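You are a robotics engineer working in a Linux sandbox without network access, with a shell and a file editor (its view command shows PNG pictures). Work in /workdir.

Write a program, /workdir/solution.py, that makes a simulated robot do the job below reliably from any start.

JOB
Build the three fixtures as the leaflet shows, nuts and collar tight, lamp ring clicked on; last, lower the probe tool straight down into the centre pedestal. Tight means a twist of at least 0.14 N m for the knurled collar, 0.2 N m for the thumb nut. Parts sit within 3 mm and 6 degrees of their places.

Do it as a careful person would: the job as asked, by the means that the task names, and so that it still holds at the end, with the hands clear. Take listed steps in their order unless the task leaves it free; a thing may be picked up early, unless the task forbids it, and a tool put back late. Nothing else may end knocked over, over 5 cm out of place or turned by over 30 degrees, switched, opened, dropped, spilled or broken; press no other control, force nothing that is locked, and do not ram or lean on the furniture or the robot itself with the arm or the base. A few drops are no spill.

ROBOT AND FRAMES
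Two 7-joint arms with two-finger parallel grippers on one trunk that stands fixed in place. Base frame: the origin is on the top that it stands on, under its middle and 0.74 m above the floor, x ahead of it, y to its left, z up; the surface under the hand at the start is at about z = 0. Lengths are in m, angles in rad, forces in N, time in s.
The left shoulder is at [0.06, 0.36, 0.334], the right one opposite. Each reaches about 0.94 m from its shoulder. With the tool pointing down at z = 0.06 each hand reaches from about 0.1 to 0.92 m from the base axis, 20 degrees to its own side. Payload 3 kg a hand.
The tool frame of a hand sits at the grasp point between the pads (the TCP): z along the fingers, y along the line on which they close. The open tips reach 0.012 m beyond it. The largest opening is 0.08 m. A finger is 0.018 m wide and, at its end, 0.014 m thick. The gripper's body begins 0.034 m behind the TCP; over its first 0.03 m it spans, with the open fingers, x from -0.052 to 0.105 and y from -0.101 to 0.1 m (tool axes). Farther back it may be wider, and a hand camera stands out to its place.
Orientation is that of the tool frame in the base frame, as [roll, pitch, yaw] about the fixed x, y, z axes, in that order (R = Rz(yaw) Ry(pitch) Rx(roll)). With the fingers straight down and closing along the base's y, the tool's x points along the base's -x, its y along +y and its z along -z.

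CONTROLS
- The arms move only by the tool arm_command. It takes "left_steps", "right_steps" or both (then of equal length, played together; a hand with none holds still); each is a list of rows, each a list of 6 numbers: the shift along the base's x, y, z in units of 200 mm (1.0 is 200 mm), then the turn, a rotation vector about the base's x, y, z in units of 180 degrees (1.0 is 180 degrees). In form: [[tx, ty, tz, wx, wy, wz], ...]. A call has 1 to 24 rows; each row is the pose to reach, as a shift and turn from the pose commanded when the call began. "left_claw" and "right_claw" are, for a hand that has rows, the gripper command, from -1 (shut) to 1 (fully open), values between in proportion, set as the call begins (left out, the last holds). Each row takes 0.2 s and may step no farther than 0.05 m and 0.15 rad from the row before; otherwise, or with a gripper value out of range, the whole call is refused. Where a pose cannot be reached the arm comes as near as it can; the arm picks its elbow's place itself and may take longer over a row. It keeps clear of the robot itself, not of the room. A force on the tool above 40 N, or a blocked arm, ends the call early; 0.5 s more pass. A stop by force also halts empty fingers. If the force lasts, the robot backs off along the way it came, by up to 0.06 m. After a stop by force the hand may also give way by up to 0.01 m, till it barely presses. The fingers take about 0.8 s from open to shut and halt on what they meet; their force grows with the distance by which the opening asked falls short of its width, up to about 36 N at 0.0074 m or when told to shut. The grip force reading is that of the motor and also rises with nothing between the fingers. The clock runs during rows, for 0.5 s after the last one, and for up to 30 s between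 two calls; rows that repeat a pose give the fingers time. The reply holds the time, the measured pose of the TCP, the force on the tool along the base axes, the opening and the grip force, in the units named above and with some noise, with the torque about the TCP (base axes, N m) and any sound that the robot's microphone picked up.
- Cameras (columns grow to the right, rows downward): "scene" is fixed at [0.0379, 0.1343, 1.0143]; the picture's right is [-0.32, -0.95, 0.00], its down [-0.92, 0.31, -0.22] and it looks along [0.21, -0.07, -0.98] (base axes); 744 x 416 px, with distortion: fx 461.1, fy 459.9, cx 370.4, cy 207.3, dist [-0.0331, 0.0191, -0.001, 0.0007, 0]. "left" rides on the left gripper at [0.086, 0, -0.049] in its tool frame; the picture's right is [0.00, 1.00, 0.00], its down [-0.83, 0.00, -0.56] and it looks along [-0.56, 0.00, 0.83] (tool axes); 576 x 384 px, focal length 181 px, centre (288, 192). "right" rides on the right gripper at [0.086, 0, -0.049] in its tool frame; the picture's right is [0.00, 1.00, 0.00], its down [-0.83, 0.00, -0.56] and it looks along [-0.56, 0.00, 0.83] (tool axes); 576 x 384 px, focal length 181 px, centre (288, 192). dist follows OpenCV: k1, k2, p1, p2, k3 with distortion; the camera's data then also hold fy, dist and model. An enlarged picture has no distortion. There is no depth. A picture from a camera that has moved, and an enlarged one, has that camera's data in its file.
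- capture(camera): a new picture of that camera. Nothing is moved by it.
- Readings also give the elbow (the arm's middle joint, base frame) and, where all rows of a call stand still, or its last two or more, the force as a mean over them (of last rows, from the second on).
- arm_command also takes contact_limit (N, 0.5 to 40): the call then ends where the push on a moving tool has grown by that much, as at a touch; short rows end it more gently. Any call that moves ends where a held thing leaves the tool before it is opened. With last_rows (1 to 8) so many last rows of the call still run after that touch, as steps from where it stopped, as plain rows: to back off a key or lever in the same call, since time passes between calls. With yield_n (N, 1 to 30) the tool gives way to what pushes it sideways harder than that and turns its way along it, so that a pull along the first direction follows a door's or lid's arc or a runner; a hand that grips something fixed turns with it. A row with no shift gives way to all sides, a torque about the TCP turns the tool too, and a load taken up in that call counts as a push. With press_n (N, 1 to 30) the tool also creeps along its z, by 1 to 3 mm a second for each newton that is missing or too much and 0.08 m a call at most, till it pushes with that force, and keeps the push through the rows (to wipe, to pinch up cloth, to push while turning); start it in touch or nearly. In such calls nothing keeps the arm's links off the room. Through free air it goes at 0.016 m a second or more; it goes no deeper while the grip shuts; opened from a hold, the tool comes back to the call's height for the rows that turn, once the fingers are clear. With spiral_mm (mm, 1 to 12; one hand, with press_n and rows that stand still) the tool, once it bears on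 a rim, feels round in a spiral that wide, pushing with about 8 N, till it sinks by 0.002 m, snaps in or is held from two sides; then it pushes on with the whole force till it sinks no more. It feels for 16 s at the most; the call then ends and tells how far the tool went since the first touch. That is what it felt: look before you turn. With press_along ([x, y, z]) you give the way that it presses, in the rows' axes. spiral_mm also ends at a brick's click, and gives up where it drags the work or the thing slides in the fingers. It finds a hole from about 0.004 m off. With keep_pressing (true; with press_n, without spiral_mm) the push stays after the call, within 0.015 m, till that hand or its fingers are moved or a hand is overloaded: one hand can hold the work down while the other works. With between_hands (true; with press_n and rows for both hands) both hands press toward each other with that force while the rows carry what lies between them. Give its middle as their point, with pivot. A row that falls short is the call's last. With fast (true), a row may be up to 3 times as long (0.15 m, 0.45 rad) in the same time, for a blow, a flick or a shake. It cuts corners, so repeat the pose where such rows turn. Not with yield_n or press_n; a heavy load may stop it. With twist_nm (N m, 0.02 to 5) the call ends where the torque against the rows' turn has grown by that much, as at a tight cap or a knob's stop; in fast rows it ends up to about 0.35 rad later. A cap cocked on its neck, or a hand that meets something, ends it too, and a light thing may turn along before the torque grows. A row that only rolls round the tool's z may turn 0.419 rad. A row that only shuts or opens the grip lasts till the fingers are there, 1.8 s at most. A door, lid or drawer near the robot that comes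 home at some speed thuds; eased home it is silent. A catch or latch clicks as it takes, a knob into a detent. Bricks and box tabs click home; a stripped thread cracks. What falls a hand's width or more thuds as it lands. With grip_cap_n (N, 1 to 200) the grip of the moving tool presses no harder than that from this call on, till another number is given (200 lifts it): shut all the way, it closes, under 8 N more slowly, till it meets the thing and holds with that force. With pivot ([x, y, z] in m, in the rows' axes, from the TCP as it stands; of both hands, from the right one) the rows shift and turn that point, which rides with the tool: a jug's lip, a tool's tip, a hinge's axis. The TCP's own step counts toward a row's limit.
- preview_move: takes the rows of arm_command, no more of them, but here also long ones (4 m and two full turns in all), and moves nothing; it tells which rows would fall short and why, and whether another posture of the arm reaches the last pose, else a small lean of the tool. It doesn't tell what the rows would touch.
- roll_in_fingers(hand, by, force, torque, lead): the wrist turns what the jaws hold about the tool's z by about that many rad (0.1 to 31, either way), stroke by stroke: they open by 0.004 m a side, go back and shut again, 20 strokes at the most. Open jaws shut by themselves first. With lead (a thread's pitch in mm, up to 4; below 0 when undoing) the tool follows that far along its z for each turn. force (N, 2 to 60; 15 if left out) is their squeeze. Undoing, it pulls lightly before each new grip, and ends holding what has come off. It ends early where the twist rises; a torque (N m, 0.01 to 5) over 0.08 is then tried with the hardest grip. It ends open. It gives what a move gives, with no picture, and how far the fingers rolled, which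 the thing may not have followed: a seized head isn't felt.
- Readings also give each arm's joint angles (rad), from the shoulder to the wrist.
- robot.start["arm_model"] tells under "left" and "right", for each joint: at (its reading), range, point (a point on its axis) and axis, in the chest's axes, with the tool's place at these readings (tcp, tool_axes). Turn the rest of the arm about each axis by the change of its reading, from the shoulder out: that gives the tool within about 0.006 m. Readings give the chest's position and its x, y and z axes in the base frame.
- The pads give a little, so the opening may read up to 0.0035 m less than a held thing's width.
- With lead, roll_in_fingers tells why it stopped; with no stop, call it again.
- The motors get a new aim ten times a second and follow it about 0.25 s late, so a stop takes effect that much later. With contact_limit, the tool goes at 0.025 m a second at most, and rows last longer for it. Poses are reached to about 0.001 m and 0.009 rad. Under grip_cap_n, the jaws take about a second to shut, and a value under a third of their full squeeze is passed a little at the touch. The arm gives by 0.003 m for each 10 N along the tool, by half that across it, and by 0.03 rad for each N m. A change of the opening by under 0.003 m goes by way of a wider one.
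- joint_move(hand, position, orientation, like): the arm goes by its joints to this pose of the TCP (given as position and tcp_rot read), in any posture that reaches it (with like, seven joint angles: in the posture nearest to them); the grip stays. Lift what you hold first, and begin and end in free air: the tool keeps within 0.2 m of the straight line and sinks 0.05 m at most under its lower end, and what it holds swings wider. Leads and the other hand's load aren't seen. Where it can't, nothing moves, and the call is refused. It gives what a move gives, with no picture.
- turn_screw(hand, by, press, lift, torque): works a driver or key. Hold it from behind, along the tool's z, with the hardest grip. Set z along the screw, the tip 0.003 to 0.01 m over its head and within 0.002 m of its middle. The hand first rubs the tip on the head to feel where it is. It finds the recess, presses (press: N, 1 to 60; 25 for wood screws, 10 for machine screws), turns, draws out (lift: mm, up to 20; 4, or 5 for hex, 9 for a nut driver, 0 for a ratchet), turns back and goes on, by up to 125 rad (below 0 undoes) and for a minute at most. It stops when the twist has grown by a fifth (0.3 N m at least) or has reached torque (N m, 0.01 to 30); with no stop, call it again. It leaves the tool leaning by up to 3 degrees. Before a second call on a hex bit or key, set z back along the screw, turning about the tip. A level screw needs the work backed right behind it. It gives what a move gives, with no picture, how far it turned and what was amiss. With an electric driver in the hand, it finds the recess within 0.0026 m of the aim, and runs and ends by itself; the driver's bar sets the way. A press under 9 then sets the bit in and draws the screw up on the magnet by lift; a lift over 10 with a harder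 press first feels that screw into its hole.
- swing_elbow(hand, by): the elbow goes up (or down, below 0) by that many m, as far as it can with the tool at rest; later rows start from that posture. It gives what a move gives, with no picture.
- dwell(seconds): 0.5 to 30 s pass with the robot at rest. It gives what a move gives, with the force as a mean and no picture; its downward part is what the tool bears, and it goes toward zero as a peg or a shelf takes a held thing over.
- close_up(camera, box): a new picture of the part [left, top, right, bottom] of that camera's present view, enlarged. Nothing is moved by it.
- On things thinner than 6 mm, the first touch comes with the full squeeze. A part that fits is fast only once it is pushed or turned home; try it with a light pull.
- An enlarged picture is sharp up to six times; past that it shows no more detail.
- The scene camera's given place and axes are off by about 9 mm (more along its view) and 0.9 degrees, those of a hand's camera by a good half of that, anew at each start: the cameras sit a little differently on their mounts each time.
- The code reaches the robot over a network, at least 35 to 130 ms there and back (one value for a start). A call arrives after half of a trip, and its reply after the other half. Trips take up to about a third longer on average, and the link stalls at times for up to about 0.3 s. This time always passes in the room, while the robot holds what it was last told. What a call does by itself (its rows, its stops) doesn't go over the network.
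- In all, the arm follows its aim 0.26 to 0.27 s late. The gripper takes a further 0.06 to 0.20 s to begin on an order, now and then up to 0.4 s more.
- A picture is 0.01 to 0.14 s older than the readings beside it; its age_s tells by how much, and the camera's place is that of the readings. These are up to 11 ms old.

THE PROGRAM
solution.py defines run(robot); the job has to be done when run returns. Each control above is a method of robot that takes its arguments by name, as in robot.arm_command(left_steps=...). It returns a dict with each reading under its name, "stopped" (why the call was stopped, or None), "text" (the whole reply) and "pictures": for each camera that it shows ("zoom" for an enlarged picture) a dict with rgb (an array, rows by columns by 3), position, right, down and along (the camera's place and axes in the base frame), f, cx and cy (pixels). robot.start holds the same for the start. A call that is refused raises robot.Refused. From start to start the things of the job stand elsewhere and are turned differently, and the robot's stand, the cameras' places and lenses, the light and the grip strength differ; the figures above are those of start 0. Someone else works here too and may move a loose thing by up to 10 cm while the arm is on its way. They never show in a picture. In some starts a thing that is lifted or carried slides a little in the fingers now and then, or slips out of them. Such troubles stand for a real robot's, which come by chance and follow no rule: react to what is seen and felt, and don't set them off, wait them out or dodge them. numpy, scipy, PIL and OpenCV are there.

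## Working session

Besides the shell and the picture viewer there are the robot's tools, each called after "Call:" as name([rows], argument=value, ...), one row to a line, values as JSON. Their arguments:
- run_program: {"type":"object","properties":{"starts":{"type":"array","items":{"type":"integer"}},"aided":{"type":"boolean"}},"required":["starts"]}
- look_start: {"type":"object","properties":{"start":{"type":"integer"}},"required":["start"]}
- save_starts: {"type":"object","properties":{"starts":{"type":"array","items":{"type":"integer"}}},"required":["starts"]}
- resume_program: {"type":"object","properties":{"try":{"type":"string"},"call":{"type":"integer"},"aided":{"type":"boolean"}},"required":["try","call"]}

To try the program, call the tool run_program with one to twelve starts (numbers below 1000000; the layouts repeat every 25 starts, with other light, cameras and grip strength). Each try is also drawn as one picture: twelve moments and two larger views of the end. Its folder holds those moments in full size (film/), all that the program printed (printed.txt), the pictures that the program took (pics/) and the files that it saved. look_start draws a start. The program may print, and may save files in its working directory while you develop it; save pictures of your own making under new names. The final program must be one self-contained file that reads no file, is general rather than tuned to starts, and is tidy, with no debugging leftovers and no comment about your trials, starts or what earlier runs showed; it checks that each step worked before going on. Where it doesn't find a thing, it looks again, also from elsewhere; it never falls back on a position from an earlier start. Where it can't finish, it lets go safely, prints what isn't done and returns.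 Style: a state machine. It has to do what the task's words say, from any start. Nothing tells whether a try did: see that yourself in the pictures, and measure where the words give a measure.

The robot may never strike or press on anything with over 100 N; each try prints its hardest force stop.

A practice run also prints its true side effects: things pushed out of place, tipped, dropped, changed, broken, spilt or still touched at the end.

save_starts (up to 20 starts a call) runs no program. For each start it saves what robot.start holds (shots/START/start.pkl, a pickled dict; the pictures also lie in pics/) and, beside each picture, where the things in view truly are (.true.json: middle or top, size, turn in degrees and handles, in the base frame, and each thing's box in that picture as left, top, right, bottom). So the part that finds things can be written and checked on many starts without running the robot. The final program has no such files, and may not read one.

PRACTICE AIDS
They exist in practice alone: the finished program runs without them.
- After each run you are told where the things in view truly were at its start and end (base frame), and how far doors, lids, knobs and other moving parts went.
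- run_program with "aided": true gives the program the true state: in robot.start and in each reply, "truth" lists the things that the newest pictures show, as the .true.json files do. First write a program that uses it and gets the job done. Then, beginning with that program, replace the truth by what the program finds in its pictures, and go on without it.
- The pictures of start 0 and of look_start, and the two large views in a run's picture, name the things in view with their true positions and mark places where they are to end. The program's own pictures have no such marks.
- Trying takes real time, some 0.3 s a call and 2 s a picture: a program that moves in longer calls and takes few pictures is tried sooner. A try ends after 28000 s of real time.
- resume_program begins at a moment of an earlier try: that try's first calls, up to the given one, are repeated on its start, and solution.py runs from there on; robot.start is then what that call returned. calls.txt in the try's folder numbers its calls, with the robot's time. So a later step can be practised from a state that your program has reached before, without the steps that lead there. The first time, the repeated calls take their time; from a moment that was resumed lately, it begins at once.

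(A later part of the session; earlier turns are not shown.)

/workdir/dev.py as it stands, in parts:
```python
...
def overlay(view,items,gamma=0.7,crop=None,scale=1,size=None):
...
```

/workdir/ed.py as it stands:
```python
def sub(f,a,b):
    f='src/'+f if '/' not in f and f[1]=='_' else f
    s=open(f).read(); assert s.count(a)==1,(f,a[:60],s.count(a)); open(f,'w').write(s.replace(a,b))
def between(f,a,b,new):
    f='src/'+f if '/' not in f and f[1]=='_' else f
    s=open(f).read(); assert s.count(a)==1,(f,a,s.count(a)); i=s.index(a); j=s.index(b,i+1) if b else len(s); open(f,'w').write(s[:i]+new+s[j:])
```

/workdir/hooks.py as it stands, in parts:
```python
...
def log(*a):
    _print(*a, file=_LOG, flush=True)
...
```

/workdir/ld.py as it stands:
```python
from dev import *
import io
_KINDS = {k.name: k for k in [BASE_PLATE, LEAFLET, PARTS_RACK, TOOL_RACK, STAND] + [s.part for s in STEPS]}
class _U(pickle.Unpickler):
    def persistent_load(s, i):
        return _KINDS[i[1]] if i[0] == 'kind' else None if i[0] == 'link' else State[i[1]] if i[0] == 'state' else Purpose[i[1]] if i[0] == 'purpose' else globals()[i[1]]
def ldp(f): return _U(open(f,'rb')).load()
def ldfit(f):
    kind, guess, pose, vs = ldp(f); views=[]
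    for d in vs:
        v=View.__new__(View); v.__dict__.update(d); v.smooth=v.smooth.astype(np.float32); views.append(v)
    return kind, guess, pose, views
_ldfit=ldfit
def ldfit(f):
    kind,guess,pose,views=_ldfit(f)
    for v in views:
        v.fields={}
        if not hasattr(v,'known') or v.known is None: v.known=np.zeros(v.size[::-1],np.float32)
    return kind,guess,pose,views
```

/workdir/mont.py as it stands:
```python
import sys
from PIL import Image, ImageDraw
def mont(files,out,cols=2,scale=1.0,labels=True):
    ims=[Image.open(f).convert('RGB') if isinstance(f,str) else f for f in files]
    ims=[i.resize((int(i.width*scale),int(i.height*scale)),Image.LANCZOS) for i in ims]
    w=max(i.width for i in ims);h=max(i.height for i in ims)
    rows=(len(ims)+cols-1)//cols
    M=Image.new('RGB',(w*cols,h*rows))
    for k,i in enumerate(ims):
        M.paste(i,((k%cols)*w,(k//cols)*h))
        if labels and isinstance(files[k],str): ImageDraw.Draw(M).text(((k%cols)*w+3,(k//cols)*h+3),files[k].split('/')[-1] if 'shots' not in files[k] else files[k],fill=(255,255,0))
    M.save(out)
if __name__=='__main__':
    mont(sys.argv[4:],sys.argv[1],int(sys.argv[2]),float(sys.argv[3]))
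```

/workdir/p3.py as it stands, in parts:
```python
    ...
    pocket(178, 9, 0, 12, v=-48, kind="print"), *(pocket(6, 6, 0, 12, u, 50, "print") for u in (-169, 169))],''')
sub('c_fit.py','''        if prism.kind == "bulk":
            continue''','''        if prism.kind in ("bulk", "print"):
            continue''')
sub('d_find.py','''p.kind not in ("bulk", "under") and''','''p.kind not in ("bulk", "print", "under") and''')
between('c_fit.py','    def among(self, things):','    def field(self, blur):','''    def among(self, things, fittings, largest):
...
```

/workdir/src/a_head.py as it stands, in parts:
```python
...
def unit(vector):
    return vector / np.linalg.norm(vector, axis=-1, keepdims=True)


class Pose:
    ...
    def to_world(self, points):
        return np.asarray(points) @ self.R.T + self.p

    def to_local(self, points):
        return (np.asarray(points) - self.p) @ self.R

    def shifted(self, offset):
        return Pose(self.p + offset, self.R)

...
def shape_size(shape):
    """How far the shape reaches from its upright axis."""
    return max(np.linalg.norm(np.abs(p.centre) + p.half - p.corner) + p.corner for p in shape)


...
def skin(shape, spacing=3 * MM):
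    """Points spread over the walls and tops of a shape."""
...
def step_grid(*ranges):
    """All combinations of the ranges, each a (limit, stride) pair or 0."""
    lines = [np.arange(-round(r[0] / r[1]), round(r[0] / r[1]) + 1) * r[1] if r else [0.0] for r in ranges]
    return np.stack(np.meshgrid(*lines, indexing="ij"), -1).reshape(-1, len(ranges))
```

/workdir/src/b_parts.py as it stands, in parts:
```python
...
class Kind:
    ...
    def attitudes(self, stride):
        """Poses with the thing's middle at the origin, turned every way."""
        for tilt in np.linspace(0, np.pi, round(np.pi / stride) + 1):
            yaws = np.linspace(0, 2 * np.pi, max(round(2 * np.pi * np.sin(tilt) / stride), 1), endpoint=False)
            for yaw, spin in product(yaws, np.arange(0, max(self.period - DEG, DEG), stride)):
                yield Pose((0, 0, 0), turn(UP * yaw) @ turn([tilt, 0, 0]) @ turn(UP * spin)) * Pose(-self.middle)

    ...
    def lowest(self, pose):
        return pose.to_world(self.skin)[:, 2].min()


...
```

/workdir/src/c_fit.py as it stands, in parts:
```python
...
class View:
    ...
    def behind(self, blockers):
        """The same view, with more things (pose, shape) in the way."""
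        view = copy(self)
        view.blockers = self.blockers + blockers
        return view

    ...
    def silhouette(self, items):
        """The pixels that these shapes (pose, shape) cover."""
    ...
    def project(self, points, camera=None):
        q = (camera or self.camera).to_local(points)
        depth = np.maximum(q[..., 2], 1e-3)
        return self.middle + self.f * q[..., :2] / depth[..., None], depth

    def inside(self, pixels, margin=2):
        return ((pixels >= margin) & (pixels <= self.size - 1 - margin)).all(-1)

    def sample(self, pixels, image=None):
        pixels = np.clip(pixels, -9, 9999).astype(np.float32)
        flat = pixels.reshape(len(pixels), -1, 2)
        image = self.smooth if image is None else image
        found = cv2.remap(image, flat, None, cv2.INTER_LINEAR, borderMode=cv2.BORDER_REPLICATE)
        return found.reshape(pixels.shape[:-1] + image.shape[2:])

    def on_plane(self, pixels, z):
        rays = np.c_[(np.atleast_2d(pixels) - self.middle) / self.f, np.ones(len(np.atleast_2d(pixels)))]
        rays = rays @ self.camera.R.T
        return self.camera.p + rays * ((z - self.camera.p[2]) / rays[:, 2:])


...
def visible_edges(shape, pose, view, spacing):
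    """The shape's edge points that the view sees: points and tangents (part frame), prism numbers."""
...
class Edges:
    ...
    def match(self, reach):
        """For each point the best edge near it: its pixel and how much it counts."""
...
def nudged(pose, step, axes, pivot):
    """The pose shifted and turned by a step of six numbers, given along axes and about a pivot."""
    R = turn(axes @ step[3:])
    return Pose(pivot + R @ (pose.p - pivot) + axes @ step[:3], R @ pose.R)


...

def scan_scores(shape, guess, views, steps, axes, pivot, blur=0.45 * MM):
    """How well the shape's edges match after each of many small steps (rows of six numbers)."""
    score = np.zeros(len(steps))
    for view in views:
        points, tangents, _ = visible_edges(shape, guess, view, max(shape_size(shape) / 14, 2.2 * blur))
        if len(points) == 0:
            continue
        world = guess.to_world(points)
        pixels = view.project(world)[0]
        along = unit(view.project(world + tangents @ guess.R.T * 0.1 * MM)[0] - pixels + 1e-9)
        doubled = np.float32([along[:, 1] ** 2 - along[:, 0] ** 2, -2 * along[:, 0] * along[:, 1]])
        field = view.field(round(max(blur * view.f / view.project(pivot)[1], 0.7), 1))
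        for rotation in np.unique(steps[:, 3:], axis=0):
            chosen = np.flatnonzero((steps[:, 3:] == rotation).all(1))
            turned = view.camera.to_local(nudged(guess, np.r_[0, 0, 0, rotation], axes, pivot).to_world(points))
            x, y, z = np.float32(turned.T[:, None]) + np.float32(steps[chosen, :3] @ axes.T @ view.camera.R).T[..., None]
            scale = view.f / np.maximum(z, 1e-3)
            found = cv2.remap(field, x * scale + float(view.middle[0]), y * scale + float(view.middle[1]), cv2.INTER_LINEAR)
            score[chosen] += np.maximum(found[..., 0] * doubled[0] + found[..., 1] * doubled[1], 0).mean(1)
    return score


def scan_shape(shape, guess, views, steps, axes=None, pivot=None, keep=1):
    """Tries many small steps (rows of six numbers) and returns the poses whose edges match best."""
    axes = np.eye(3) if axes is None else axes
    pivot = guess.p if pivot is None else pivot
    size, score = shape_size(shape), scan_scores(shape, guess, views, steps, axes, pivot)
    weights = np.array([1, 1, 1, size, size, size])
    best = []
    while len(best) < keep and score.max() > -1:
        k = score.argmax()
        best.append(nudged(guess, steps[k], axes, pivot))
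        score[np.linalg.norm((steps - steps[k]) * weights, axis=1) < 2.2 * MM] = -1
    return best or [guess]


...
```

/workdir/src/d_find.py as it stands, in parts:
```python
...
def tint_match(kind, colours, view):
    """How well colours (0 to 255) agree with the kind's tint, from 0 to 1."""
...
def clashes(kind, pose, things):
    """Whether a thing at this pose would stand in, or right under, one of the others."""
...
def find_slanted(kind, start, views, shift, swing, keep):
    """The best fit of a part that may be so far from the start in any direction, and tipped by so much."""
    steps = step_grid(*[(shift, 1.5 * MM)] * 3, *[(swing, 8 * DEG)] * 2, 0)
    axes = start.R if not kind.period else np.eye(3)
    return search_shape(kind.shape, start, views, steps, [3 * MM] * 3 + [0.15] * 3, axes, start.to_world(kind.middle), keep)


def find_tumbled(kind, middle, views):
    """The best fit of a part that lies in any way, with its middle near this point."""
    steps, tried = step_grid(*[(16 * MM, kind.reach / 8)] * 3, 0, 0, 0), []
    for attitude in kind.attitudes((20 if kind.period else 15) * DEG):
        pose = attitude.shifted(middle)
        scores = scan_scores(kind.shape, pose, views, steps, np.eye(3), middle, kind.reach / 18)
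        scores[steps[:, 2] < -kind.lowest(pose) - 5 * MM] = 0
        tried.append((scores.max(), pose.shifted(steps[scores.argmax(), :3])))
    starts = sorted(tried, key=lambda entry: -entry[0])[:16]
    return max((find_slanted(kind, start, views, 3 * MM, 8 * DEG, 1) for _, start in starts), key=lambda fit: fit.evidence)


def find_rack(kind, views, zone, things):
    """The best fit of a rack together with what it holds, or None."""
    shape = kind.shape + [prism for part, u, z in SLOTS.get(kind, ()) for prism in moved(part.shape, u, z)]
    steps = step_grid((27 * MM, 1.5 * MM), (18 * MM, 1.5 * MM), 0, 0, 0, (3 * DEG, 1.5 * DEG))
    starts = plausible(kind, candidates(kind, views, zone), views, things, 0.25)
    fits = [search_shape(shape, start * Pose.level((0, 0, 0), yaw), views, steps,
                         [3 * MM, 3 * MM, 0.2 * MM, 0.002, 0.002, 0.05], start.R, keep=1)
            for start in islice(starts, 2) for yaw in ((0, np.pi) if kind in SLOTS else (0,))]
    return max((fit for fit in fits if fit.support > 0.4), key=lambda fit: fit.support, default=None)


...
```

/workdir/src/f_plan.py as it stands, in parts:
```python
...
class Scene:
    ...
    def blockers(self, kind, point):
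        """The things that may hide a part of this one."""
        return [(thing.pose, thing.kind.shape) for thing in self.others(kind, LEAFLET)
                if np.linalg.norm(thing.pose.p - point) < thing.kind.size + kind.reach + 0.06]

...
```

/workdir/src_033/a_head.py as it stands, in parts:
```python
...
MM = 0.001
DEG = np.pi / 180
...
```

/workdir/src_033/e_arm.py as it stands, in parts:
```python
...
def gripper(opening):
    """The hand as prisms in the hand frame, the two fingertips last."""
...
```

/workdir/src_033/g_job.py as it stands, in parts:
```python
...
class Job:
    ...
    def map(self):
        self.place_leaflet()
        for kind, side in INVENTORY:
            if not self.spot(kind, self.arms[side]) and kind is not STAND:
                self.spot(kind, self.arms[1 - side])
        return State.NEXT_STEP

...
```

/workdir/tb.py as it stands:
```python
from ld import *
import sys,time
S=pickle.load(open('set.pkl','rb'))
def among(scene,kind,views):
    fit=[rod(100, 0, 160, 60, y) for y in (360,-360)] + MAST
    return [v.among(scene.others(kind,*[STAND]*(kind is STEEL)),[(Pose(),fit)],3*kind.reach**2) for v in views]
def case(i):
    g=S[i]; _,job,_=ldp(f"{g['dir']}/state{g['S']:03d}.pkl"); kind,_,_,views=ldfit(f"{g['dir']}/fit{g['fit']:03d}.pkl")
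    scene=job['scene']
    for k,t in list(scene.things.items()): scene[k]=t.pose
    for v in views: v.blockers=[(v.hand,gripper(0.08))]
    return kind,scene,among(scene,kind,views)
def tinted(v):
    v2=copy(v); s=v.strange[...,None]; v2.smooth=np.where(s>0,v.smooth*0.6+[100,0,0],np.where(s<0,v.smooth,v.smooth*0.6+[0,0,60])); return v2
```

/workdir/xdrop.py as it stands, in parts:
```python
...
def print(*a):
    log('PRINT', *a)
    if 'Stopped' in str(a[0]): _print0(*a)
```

View /workdir/v/a.png

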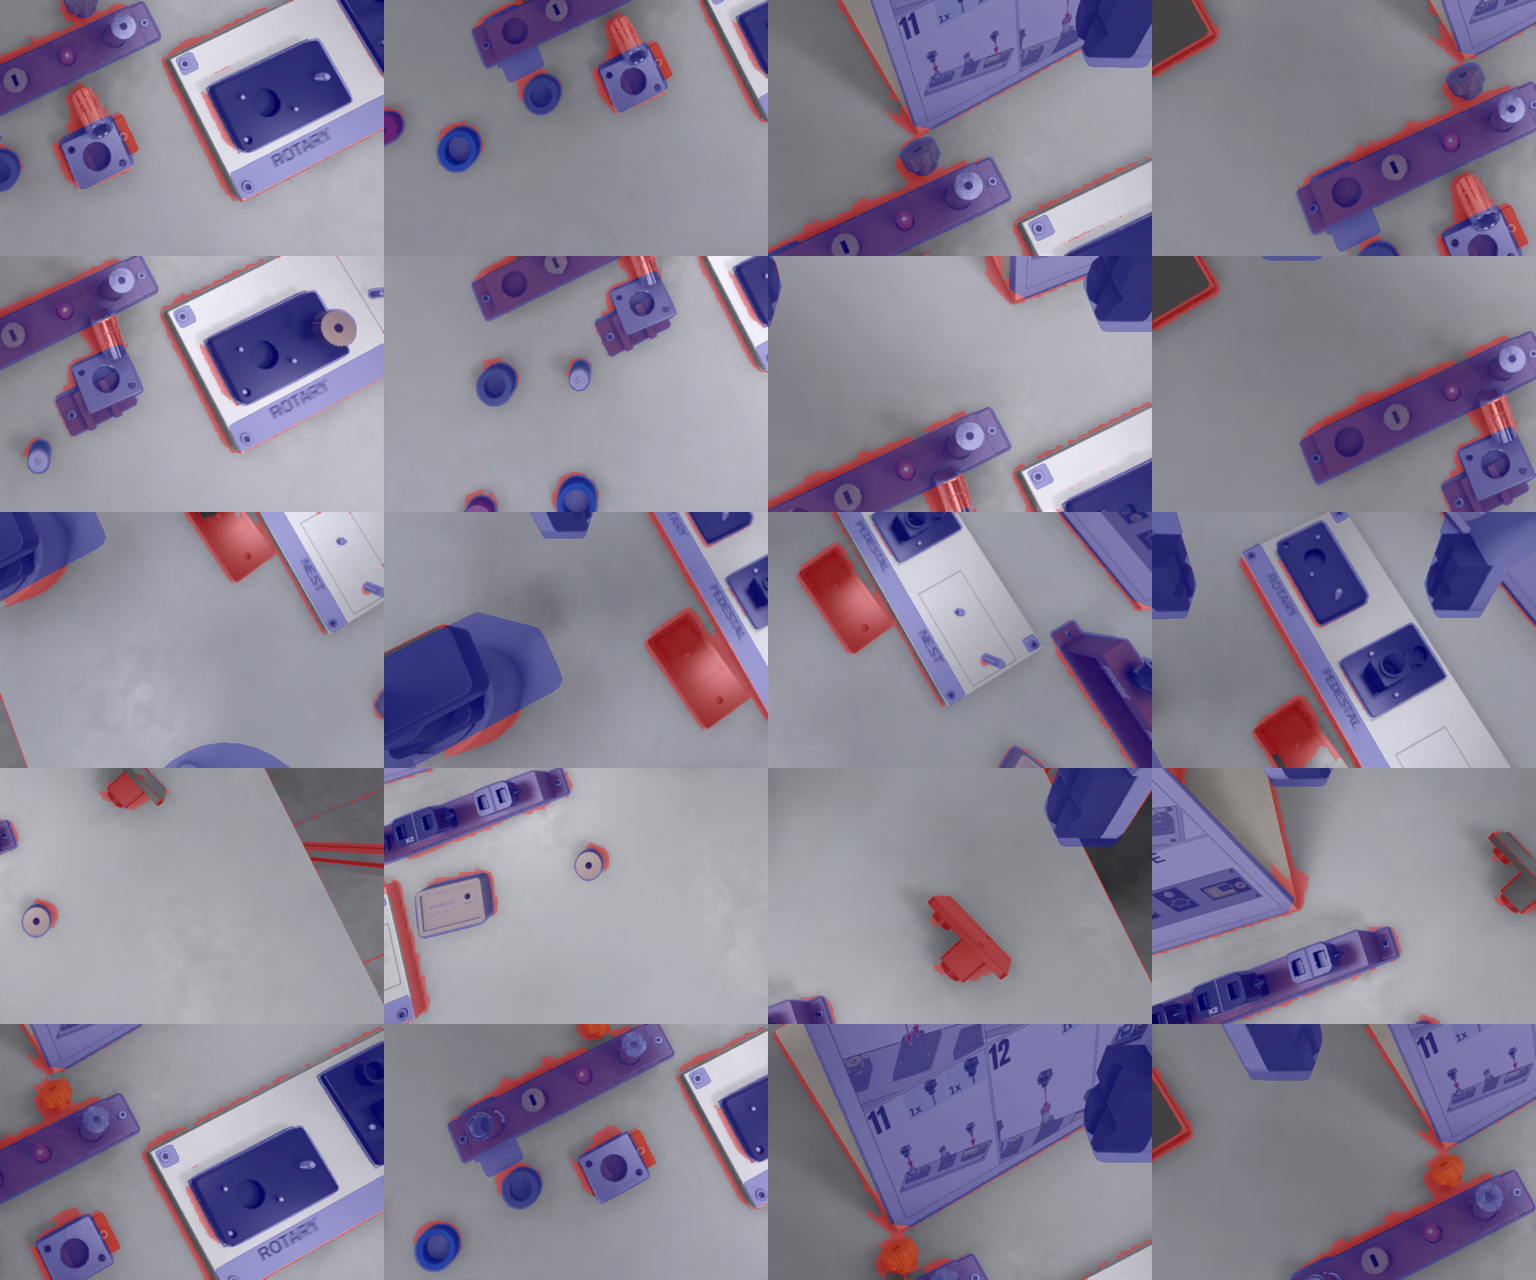

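```bash
cd /workdir && cat > p4.py <<'E'
from ed import *
between('c_fit.py','def scan_scores(','def scan_shape(','''def shifted_samples(image, view, points, shifts):
    """The image's values at the points, in one row for each shift of them."""
    x, y, z = np.float32(view.camera.to_local(points).T[:, None]) + np.float32(shifts @ view.camera.R).T[..., None]
    scale = view.f / np.maximum(z, 1e-3)
    return cv2.remap(image, x * scale + float(view.middle[0]), y * scale + float(view.middle[1]), cv2.INTER_LINEAR)


def scan_scores(shape, guess, views, steps, axes, pivot, blur=0.45 * MM):
    """How well the shape's edges match after each of many small steps (rows of six numbers)."""
    score = np.zeros(len(steps))
    for view in views:
        points, tangents, _ = visible_edges(shape, guess, view, max(shape_size(shape) / 14, 2.2 * blur))
        if len(points) == 0:
            continue
        world = guess.to_world(points)
        pixels = view.project(world)[0]
        along = unit(view.project(world + tangents @ guess.R.T * 0.1 * MM)[0] - pixels + 1e-9)
        doubled = np.float32([along[:, 1] ** 2 - along[:, 0] ** 2, -2 * along[:, 0] * along[:, 1]])
        field = view.field(round(max(blur * view.f / view.project(pivot)[1], 0.7), 1))
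        for rotation in np.unique(steps[:, 3:], axis=0):
            chosen = np.flatnonzero((steps[:, 3:] == rotation).all(1))
            turned = nudged(guess, np.r_[0, 0, 0, rotation], axes, pivot)
            found = shifted_samples(field, view, turned.to_world(points), steps[chosen, :3] @ axes.T)
            score[chosen] += np.maximum(found[..., 0] * doubled[0] + found[..., 1] * doubled[1], 0).mean(1)
    return score


''')
between('d_find.py','def find_tumbled(','def find_rack(','''def strange_spots(kind, views, centre, half):
    """The middles of the patches of the thing's colour round the centre that nothing known accounts for, the largest first."""
    grid = (step_grid((half, MM), (half, MM), 0) + np.r_[centre[:2], 10 * MM]).reshape(2 * round(half / MM) + 1, -1, 3)
    strange, tinted = np.zeros((2,) + grid.shape[:2], np.float32)
    for view in views:
        pixels = view.project(grid)[0]
        seen = view.inside(pixels) & (view.sample(pixels, view.strange) > 0.5)
        strange[seen], tinted[seen] = 1, tint_match(kind, view.sample(pixels)[seen], view)
    solid = cv2.morphologyEx(np.uint8(strange), cv2.MORPH_OPEN, cv2.getStructuringElement(cv2.MORPH_ELLIPSE, (7, 7)))
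    labels = cv2.connectedComponents(solid)[1]
    areas = np.bincount(labels.flat, (tinted * solid).flat) * MM ** 2
    return [grid[labels == k].mean(0) for k in np.argsort(-areas) if areas[k] > 0.2 * kind.reach ** 2]


def overlap(kind, pose, views):
    """How well the thing at this pose matches what is strange in the views round it, from 0 to 1."""
    shares = []
    for view in views:
        outline, around = view.silhouette([(pose, kind.shape)]) > 0, np.zeros(view.known.shape, np.uint8)
        pixel, depth = view.project(pose.to_world(kind.middle))
        cv2.circle(around, np.round(pixel).astype(int).tolist(), round(1.6 * kind.reach * view.f / depth), 1, -1)
        strange = view.strange > 0
        shares.append((outline & strange).sum() / ((around & strange).sum() + (outline & (view.strange < 0)).sum() + 0.2 * outline.sum() + 1))
    return np.mean(shares)


def find_tumbled(kind, middle, views):
    """The best fit of a part that lies in any way, with its middle near this point."""
    steps, tried = step_grid(*[(18 * MM, kind.reach / 8)] * 3, 0, 0, 0), []
    for attitude in kind.attitudes((20 if kind.period else 15) * DEG):
        pose = attitude.shifted(middle)
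        above = steps[steps[:, 2] > -kind.lowest(pose) - 4 * MM]
        if len(above):
            inner = pose.to_world(kind.middle + 0.85 * (kind.skin[::len(kind.skin) // 40] - kind.middle))
            scores = scan_scores(kind.shape, pose, views, above, np.eye(3), middle, kind.reach / 18)
            scores += W_SCAN * sum(shifted_samples(view.strange, view, inner, above[:, :3]).mean(1) for view in views)
            tried.append((scores.max(), pose.shifted(above[scores.argmax(), :3])))
    starts = sorted(tried, key=lambda entry: -entry[0])[:16]
    return [find_slanted(kind, start, views, 3 * MM, 8 * DEG, 1) for _, start in starts]


''')
sub('d_find.py','''for fit in fits if fit.support > 0.4), key''','''for fit in fits if fit.support > 0.4 and not clashes(kind, fit.pose, things)), key''')
E
python3 p4.py && cat > ts2.py <<'E'
from tb import *
for i in map(int,sys.argv[1:]):
    g=S[i]; kind,scene,views=case(i)
    true=None
    if g['plan']: true=ldp(f"{g['dir']}/state{g['plan']:03d}.pkl")[1]['scene'].things.get(kind); true=true and true.pose
    c=np.mean([v.on_plane(v.size/2,0)[0] for v in views],0); t=time.time()
    sp=strange_spots(kind,views,c,0.18)
    print(i,kind.name,true and np.round(true.to_world(kind.middle)*1000),'%.1fs'%(time.time()-t),[np.round(s[:2]*1000).astype(int).tolist() for s in sp],flush=True)
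E
python3 ts2.py 0 1 8 15 16 19 21 22 23 24 29 32 35 40 44 45 49 50 51 57 59 61 62 63 72 76 77 78 79 80 81 86 96 99 100 102 103 106 107
```

```text
0 first thumb nut [437. 239.   8.] 0.1s []
1 first thumb nut [310.  37.  33.] 0.1s []
8 first thumb nut [310.  37.  33.] 0.1s []
15 nest base [ 205. -263.    6.] 0.2s [[205, -263], [248, -153]]
16 steel plate [313. 254.   3.] 0.2s [[291, 135], [331, 215], [313, 254], [471, 291], [329, 273]]
19 nest base [ 137. -184.    6.] 0.2s [[138, -182], [247, -124]]
21 second thumb nut [ 550. -283.    8.] 0.2s [[550, -280]]
22 steel plate [218.  55.   3.] 0.1s [[223, 56], [327, 207]]
23 blue ring [200. 319.   4.] 0.2s [[202, 320]]
24 reader housing None 0.1s [[262, -371]]
29 rotary base [172. 226.   8.] 0.1s [[175, 225]]
32 steel plate [293. 160.   2.] 0.1s [[310, 180]]
35 steel plate [326. 180.   8.] 0.1s [[330, 196]]
40 blue ring [170. 282.   4.] 0.1s [[173, 282]]
44 second thumb nut [ 447. -219.   12.] 0.1s [[447, -223], [536, -140]]
45 second thumb nut None 0.2s []
49 second thumb nut [ 492. -267.    8.] 0.2s [[495, -263]]
50 rotary base [276. 152.  14.] 0.1s [[314, 170]]
51 nest base [ 308. -171.   16.] 0.1s [[225, -90]]
57 nest base [211. -85.   6.] 0.1s [[219, -72]]
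59 first thumb nut [440. 174.  11.] 0.1s [[443, 175]]
61 second thumb nut [ 473. -280.    8.] 0.1s [[473, -281]]
62 chrome barrel [346. -67.  24.] 0.1s [[363, 209], [554, 359], [471, 172], [427, 262], [427, 229], [428, 185]]
63 chrome barrel [346. -67.  24.] 0.1s [[363, 206], [459, 164], [330, 185]]
72 spring contact [452.  16.   6.] 0.1s [[450, 20]]
76 green cell [327. 397.   7.] 0.1s [[327, 401], [327, 247]]
77 pedestal barrel [384.  78.  31.] 0.1s [[386, 78], [363, 205], [366, 128]]
78 knurled collar [351.  87.  19.] 0.1s [[356, 95], [363, 205], [330, 186], [458, 164], [427, 166]]
79 lamp ring [486. 276.  11.] 0.1s [[487, 277], [363, 209], [548, 411]]
80 reader housing [ 285. -361.    7.] 0.1s [[286, -362]]
81 probe tool [ 405. -268.   47.] 0.1s []
86 pedestal block None 0.1s [[417, -556], [484, -355]]
96 nest base [ 155. -200.    7.] 0.1s [[154, -198], [247, -132]]
99 first thumb nut [404. 339.   8.] 0.1s [[405, 340], [542, 457], [552, 387]]
100 second thumb nut [ 336. -439.   13.] 0.1s [[334, -440], [417, -557]]
102 chrome barrel [ 402. -371.   21.] 0.1s [[375, 184], [427, 248], [507, 73], [554, 364], [426, 292]]
103 chrome barrel [ 402. -371.   21.] 0.1s [[373, 181], [488, 69], [506, 73], [539, 68]]
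106 reader housing [ 253. -174.   19.] 0.1s [[240, -176]]
107 stylus tool [ 412. -270.   34.] 0.1s [[438, -341]]
```

```bash
cd /workdir && cat > tb2.py <<'E'
from tb import *
import dev
W=float(sys.argv[1]); dev.W_SCAN=W
def statescene(d,n):
    last=None
    for l in open(f'runs/{d}/log.txt'):
        m=re.match(r'S(\d+) ',l)
        if m and os.path.exists(f'runs/{d}/state{int(m[1]):03d}.pkl'): last=int(m[1])
        if l.startswith(f'  FIT{n} '): break
    scene=ldp(f'runs/{d}/state{last:03d}.pkl')[1]['scene']
    for k,t in list(scene.things.items()): scene[k]=t.pose
    return scene
import re
ims=[]
C=[((62,63),(363,208,15)),((102,103),(374,183,15)),((107,),(438,-341,15)),('033_start9:186',None),('033_start8:125',None),((86,),(417,-556,15))]
for ids,mid in [C[int(k)] for k in sys.argv[2:]] or C:
    if mid:
        mid=np.array(mid)*MM; V=[]
        for i in ids:
            kind,scene,views=case(i); V.append(max(views,key=lambda v:min(*v.project(mid)[0],*(v.size-v.project(mid)[0]))).behind(scene.blockers(kind,mid)))
        mid[2]=max(mid[2],0.6*kind.reach)
    else:
        d,n=ids.split(':'); kind,g,p,V=ldfit(f'runs/{d}/fit{int(n):03d}.pkl'); mid=p.to_world(kind.middle)+[0.005,-0.006,0.007]
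        scene=statescene(d,n); B=[v.blockers for v in V]
        for v in V: v.blockers=[(v.hand,gripper(0.048))]
        V=[v.behind(scene.blockers(kind,mid)) for v in among(scene,kind,V)]
    t=time.time(); F=find_tumbled(kind,mid,V); R=sorted([(f.support+overlap(kind,f.pose,V),f) for f in F],key=lambda e:-e[0]); f=R[0][1]
    print(round(time.time()-t),kind.name,' | '.join('%.2f+%.2f n%d %s t%d'%(f.support,s-f.support,f.count,np.round(f.pose.to_world(kind.middle)*1000).astype(int),f.pose.tilt/DEG) for s,f in R[:4]),flush=True)
    for v in V: ims.append(overlay(v,[(kind.shape,f.pose)],crop=60,scale=2,size=(400,300)))
mont(ims,'v/a%s.png'%sys.argv[1],5)
E
(python3 tb2.py 0.3 > o1.txt 2>&1 & python3 tb2.py 0.7 > o2.txt 2>&1; wait); cat o1.txt o2.txt
```

```text
17 chrome barrel 0.69+0.54 n887 [358 205  18] t128 | 0.68+0.54 n889 [358 205  18] t128 | 0.67+0.55 n1014 [359 205  18] t50 | 0.67+0.54 n1014 [359 205  18] t50
17 chrome barrel 0.66+0.56 n1023 [374 180  16] t61 | 0.59+0.59 n870 [375 181  14] t123 | 0.54+0.58 n1016 [375 181  14] t55 | 0.49+0.58 n811 [372 180  12] t142
18 stylus tool 0.76+0.54 n296 [ 438 -338   35] t179 | 0.64+0.53 n300 [ 434 -338   35] t169 | 0.51+0.63 n216 [ 437 -344   28] t11 | 0.48+0.60 n216 [ 430 -338   28] t7
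20 second thumb nut 0.99+0.80 n200 [ 337 -437   14] t89 | 0.80+0.78 n279 [ 337 -436   15] t94 | 0.57+0.65 n354 [ 337 -438   15] t110 | 0.56+0.61 n240 [ 338 -439    9] t174
29 first thumb nut 0.93+0.50 n523 [440 174  11] t54 | 0.93+0.50 n522 [440 174  11] t54 | 0.93+0.50 n523 [440 174  11] t54 | 0.65+0.52 n435 [441 172   6] t36
36 pedestal block 0.70+0.76 n298 [ 415 -544   24] t120 | 0.58+0.73 n313 [ 413 -543   30] t118 | 0.71+0.51 n363 [ 403 -544   37] t108 | 0.59+0.60 n328 [ 411 -537   46] t108
16 chrome barrel 0.67+0.55 n1014 [359 205  18] t50 | 0.67+0.54 n1014 [359 205  18] t50 | 0.44+0.59 n725 [360 209   7] t75 | 0.46+0.54 n1007 [360 205  16] t40
18 chrome barrel 0.54+0.58 n1016 [375 181  14] t55 | 0.50+0.57 n860 [370 182  18] t151 | 0.49+0.57 n931 [374 180  14] t20 | 0.47+0.58 n935 [375 181  15] t21
20 stylus tool 0.76+0.54 n296 [ 438 -338   35] t179 | 0.64+0.53 n300 [ 434 -338   35] t169 | 0.51+0.63 n216 [ 437 -344   28] t11 | 0.48+0.60 n216 [ 430 -338   28] t7
19 second thumb nut 0.99+0.80 n298 [ 337 -437   13] t89 | 0.99+0.80 n200 [ 337 -437   14] t89 | 0.99+0.81 n298 [ 337 -437   13] t89 | 0.81+0.78 n304 [ 337 -436   10] t94
32 first thumb nut 0.93+0.50 n522 [440 174  11] t54 | 0.93+0.50 n522 [440 174  11] t54 | 0.93+0.50 n522 [440 174  11] t54 | 0.64+0.51 n425 [443 172   6] t22
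31 pedestal block 0.58+0.73 n313 [ 413 -543   30] t118 | 0.58+0.72 n312 [ 413 -546   21] t119 | 0.71+0.51 n363 [ 403 -544   37] t108 | 0.59+0.60 n328 [ 411 -537   46] t108
```

View /workdir/v/a0.3.png

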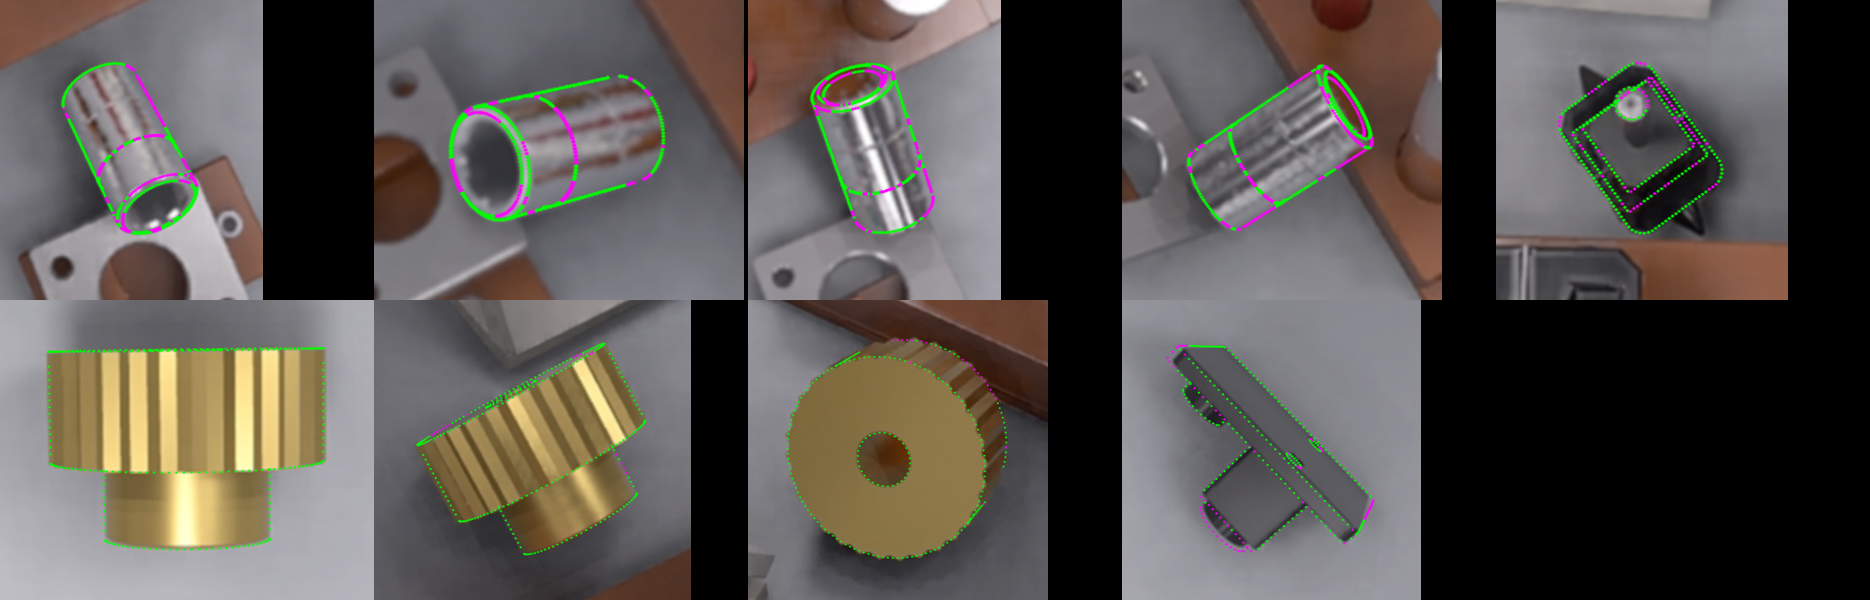

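```bash
cd /workdir && sed -n 1425,1460p runs/032_start3/solution.py; cat xk.py; grep -n "34_start0" -r /dev/null; grep -E "PRINT|KEEP|preview" runs/034_start0/log.txt | cut -c1-200 | head -50
```

```text
        for attempt in range(3):
            route = self.scene.route(arm, arm.aim, arm.joints, list(path), max(arm.opening, opening or 0), load)
            if route is None:
                return NO_WAY
            stopped = np.linalg.norm(route.up[-1].p - arm.aim.p) > 2 * MM and arm.move(*route.up, speed=0.12)
            stopped = stopped or arm.swing(route.down[0], route.joints_over)
            if stopped != NO_WAY or attempt == 2 or not self.sidestep(arm, load):
                break
        if not stopped and len(path) > 1 and not arm.can_follow(*route.down[1:], *path[1:]):
            return NO_WAY
        return stopped or arm.move(*route.down[1:], opening=opening, rest=rest)

    def sidestep(self, arm, load):
        """Takes a hand that is close to the other arm's base a step away from it. Returns whether it did."""
        away = (arm.aim.p - arm.other_base) * [1, 1, 0]
        for shift in (turn(UP * way * DEG) @ unit(away) * 0.05 + UP * rise for rise in (0.02, 0.06, 0.1) for way in (0, 45, -45)):
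            steps = [arm.aim.shifted(UP * shift[2]), arm.aim.shifted(shift)]
            if np.linalg.norm(away) < 0.36 and all(self.scene.clearance(arm.opening, load)(pose) for pose in steps):
                return not arm.move(*steps, speed=0.1)
        return False

    def park(self, arm):
        rest = hand_pose((0.36, 0.64 * arm.side, 0.28), 20 * DEG * arm.side)
        if np.linalg.norm(arm.pose.p - rest.p) > 0.01:
            self.travel(arm, rest, rest=0)

    def make_way(self, arm):
        self.park(self.arms[arm is self.arms[0]])

    def overlook(self, arm, place, lean):
        """Pictures of the arm's half of the table from one of the lookouts."""
        arm.move(arm.pose.shifted(UP * max(0.33 - arm.pose.p[2], 0)), arm.eye_at(np.multiply(place, (1, arm.side, 1)), 0, lean), rest=3)
        self.tiles[arm] = [arm.shoot(window) for window in TILES]

    def scan(self, arm, spot):
        """Views of the patch of table round the spot."""
import pickle
def run(robot):
    job = Job(robot); data = []
    side = int(abs(robot.start['left_position'][0] * 1e4)) % 2
    for a in job.arms:
        a.move(a.pose.shifted(UP * 0.05))
        rest = hand_pose((0.36, 0.64 * a.side, 0.28), 20 * DEG * a.side); a.swing(rest, a.posture([rest])[0])
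    for arm, other in (job.arms, job.arms[::-1]):
        for z in (0.11, 0.22):
            for ang in (-10, -35, -60):
                for roll, lean in ((0, 0), (70, 0), (-70, 0), (0, 25)):
                    way = turn(UP * ang * DEG * other.side)[:, 0]
                    last = None
                    for d in np.arange(0.32, 0.12, -0.02):
                        p = arm.other_base + way * d + UP * z
                        pose = hand_pose(p, arm.bearing(p) + roll * DEG, lean * DEG)
                        q = arm.posture([pose])
                        if not q: log(arm.hand, z, ang, roll, lean, 'own limit', round(d, 2)); break
                        s = arm.swing(pose, q[0])
                        data.append((arm.hand, q[0], arm.joints, other.joints, s))
                        if s or np.abs(arm.joints - q[0]).max() > 0.25:
                            log(arm.hand, z, ang, roll, lean, round(d, 2), s, np.round(arm.joints - q[0], 2)); break
        rest = hand_pose((0.36, 0.64 * arm.side, 0.28), 20 * DEG * arm.side)
        mid = hand_pose((0.45, 0, 0.3), 0); arm.swing(mid, arm.posture([mid])[0]); arm.swing(rest, arm.posture([rest])[0])
        pickle.dump((data, robot.start['arm_model'], robot.start['chest position']), open('k.pkl', 'wb'))
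```

```bash
cd /workdir && ./lq runs/033_start8 "DROP at . *429.5" 42; ./lq runs/033_start8 "DROP at . *386.6" 22
```

```text
  *DROP at [429.5 167.2 103.6]
PRINT first thumb nut: it slipped out of the fingers
S129 #535 SEARCH first thumb nut 
  FIT121 refine first thumb nut sup 0.14 n249 d=[ 3.6  -1.32 -0.  ] (313.3 34.7 24.0 y-90.0 t0.0)
S130 #541 SEARCH first thumb nut 
  FIT122 refine first thumb nut sup 0.23 n167 d=[2.47 0.2  0.  ] (312.2 36.3 24.0 y-90.0 t0.0)
S131 #550 SEARCH first thumb nut 
S132 #550 INSPECT first thumb nut 
  FIT123 refine first thumb nut sup 0.42 n625 d=[1.4  1.01 0.08] (432.9 171.5 11.6 y99.2 t89.1)
  FIT124 refine first thumb nut sup 0.39 n634 d=[4.98 0.16 0.02] (452.7 175.3 11.8 y-76.1 t90.9)
S134 #562 APPROACH first thumb nut left w24 goal (440.0 375.0 0.0 y55.8 t0.0) FETCH
  *#568 t1380 l9  {cl: 6} -> (450.6 176.8 22.3 y171.4 t19.9) o32.8 F[0.3, 0.2, -0.5] TOUCH
PRINT first thumb nut: the fingers met something on their way to it
S136 #570 INSPECT first thumb nut 
  FIT128 refine first thumb nut sup 0.52 n499 d=[-0.03  1.31 -0.1 ] (447.5 175.8 16.0 y-102.8 t125.4)
S138 #578 APPROACH first thumb nut right w24 goal (440.0 -100.0 0.0 y96.4 t0.0) FETCH
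  *#590 t1426 r9  {cl: 6} -> (450.3 176.5 22.3 y175.1 t19.8) o32.1 F[-0.3, 0.2, 1.0] TOUCH
PRINT first thumb nut: the fingers met something on their way to it
S140 #592 INSPECT first thumb nut 
  FIT132 refine first thumb nut sup 0.56 n504 d=[ 0.47 -0.9   0.02] (447.9 173.8 16.1 y-105.4 t125.4)
S142 #603 GIVE_UP first thumb nut 
PRINT Stopped at the first thumb nut: there is no way to grip it.
PRINT Not done: first thumb nut, second thumb nut, chrome barrel, steel plate, brass core, blue ring, spring contact, green cell, pedestal barrel, knurled collar, lamp ring, reader housing, key tool, stylus too
S145 #603 APPROACH second thumb nut right w24 goal (415.0 -175.0 0.0 y32.4 t0.0) FETCH
  *DROP at [ 473.4 -279.8   96.1]
PRINT second thumb nut: it slipped out of the fingers
S149 #619 SEARCH second thumb nut 
  FIT135 refine second thumb nut sup 0.00 n34 d=[ 3.   -2.25  0.  ] (312.9 -211.1 24.4 y-90.0 t0.0)
  FIT136 refine second thumb nut sup 0.01 n322 d=[-3.04  1.48 -0.  ] (458.2 -393.7 -0.0 y-0.0 t0.0)
S150 #625 SEARCH second thumb nut 
S151 #625 INSPECT second thumb nut 
  FIT138 refine second thumb nut sup 0.33 n736 d=[2.19 4.4  0.06] (475.1 -275.7 16.9 y-64.0 t180.0)
S153 #631 APPROACH second thumb nut left w24 goal (309.9 -208.9 24.4 y105.0 t0.0) SEAT
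    slid 0.98 0.98 [ 0.71 -0.17 -0.43] [ 0.04  0.24 -0.  ]
  *#648 t1541 l9  {cl: 7} -> (309.9 -208.2 53.9 y-75.3 t0.1) o23.5 F[0.8, 0.1, 0.8] TOUCH
S161 #650 APPROACH chrome barrel left w20 goal (309.8 81.6 15.9 y-90.0 t0.0) SEAT
  *DROP at [386.  205.   96.1]
PRINT chrome barrel: it slipped out of the fingers
S165 #664 SEARCH chrome barrel 
  FIT143 refine chrome barrel sup 0.38 n435 d=[ 1.82  2.01 -0.01] (311.6 83.6 15.9 y-90.0 t0.0)
  FIT144 refine chrome barrel sup 0.36 n816 d=[-0.84 -2.81  0.01] (403.7 285.5 4.0 y-89.9 t0.1)
S166 #670 SEARCH chrome barrel 
  *DROP at [ 386.6 -384.4  120.6]
PRINT reader housing: it slipped out of the fingers
S383 #1517 SEARCH reader housing 
  FIT272 refine reader housing sup 0.13 n558 d=[ 2.14 -3.02 -0.  ] (288.1 -338.4 -0.0 y-59.6 t0.1)
S384 #1523 SEARCH reader housing 
S385 #1523 INSPECT reader housing 
  *#1531 t3977 l7  {left_claw: 0.2} -> (285.1 -360.5 195.8 y-90.1 t0.0) o47.9 F[-0.6, 0.2, 0.0] left hand out of reach, approached as far as the arm can: row 2 (row 2: the arm would meet the other arm; short by
  *REFUSED joint_move it found no way there; nothing moved
  *#1533 t3982 l17   -> (260.3 -363.8 257.7 y-94.5 t1.9) o47.9 F[-1.0, -0.3, -0.3] left hand out of reach, approached as far as the arm can: row 3 (row 3: the arm would meet the other arm; short by 0.018 m and 
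  *#1534 t3984 l2   -> (260.6 -363.8 260.8 y-94.5 t1.9) o47.9 F[0.7, -0.2, 0.6] left hand out of reach, approached as far as the arm can: row 1 (row 1: the arm would meet the other arm; short by 0.016 m and 0.0
  *#1535 t3985 l2   -> (260.5 -363.8 260.9 y-94.5 t1.9) o47.9 F[0.0, -0.7, -0.3] left hand out of reach, approached as far as the arm can: row 1 (row 1: the arm would meet the other arm; short by 0.017 m and 0.
  *#1536 t3987 l2   -> (260.5 -363.8 261.9 y-94.5 t1.9) o47.9 F[-0.6, 0.0, 0.8] left hand out of reach, approached as far as the arm can: row 1 (row 1: the arm would meet the other arm; short by 0.015 m and 0.0
  *#1537 t3988 l2   -> (260.5 -363.8 261.8 y-94.5 t1.9) o47.9 F[-0.4, -0.6, -0.9] left hand out of reach, approached as far as the arm can: row 1 (row 1: the arm would meet the other arm; short by 0.015 m and 0
  *#1538 t3990 l2   -> (260.6 -363.8 261.8 y-94.5 t1.9) o47.9 F[-0.8, -0.3, 0.1] left hand out of reach, approached as far as the arm can: row 1 (row 1: the arm would meet the other arm; short by 0.003 m and 0.
  *#1539 t3992 l21   -> (260.6 -363.8 261.8 y-94.5 t1.9) o47.9 F[-0.1, -0.4, -0.3] left hand out of reach, approached as far as the arm can: row 1 (row 1: the arm would meet the other arm; short by 0.013 m and 
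  *REFUSED joint_move it found no way there; nothing moved
  *#1540 t3995 l24   -> (260.6 -363.8 261.8 y-94.5 t1.9) o47.9 F[0.9, 0.5, 0.6] left hand out of reach, approached as far as the arm can: row 1 (row 1: the arm would meet the other arm; short by 0.017 m and 0.1
  *REFUSED joint_move it found no way there; nothing moved
  *#1541 t3997 l24   -> (260.6 -363.8 261.8 y-94.5 t1.9) o47.9 F[-0.7, -0.4, -0.2] left hand out of reach, approached as far as the arm can: row 1 (row 1: the arm would meet the other arm; short by 0.011 m and 
S387 #1541 APPROACH reader housing left w62 goal (190.0 -50.0 0.0 y-90.0 t0.0) FETCH
  *#1542 t4005 l3   -> (260.6 -363.8 261.8 y-94.5 t1.9) o47.9 F[-0.8, -0.7, 0.3] left hand out of reach, approached as far as the arm can: row 1 (row 1: the arm would meet the other arm; short by 0.015 m and 0.
  *#1543 t4007 l3   -> (260.5 -363.8 261.8 y-94.5 t1.9) o47.9 F[0.1, -0.6, 0.3] left hand out of reach, approached as far as the arm can: row 1 (row 1: the arm would meet the other arm; short by 0.014 m and 0.0
```

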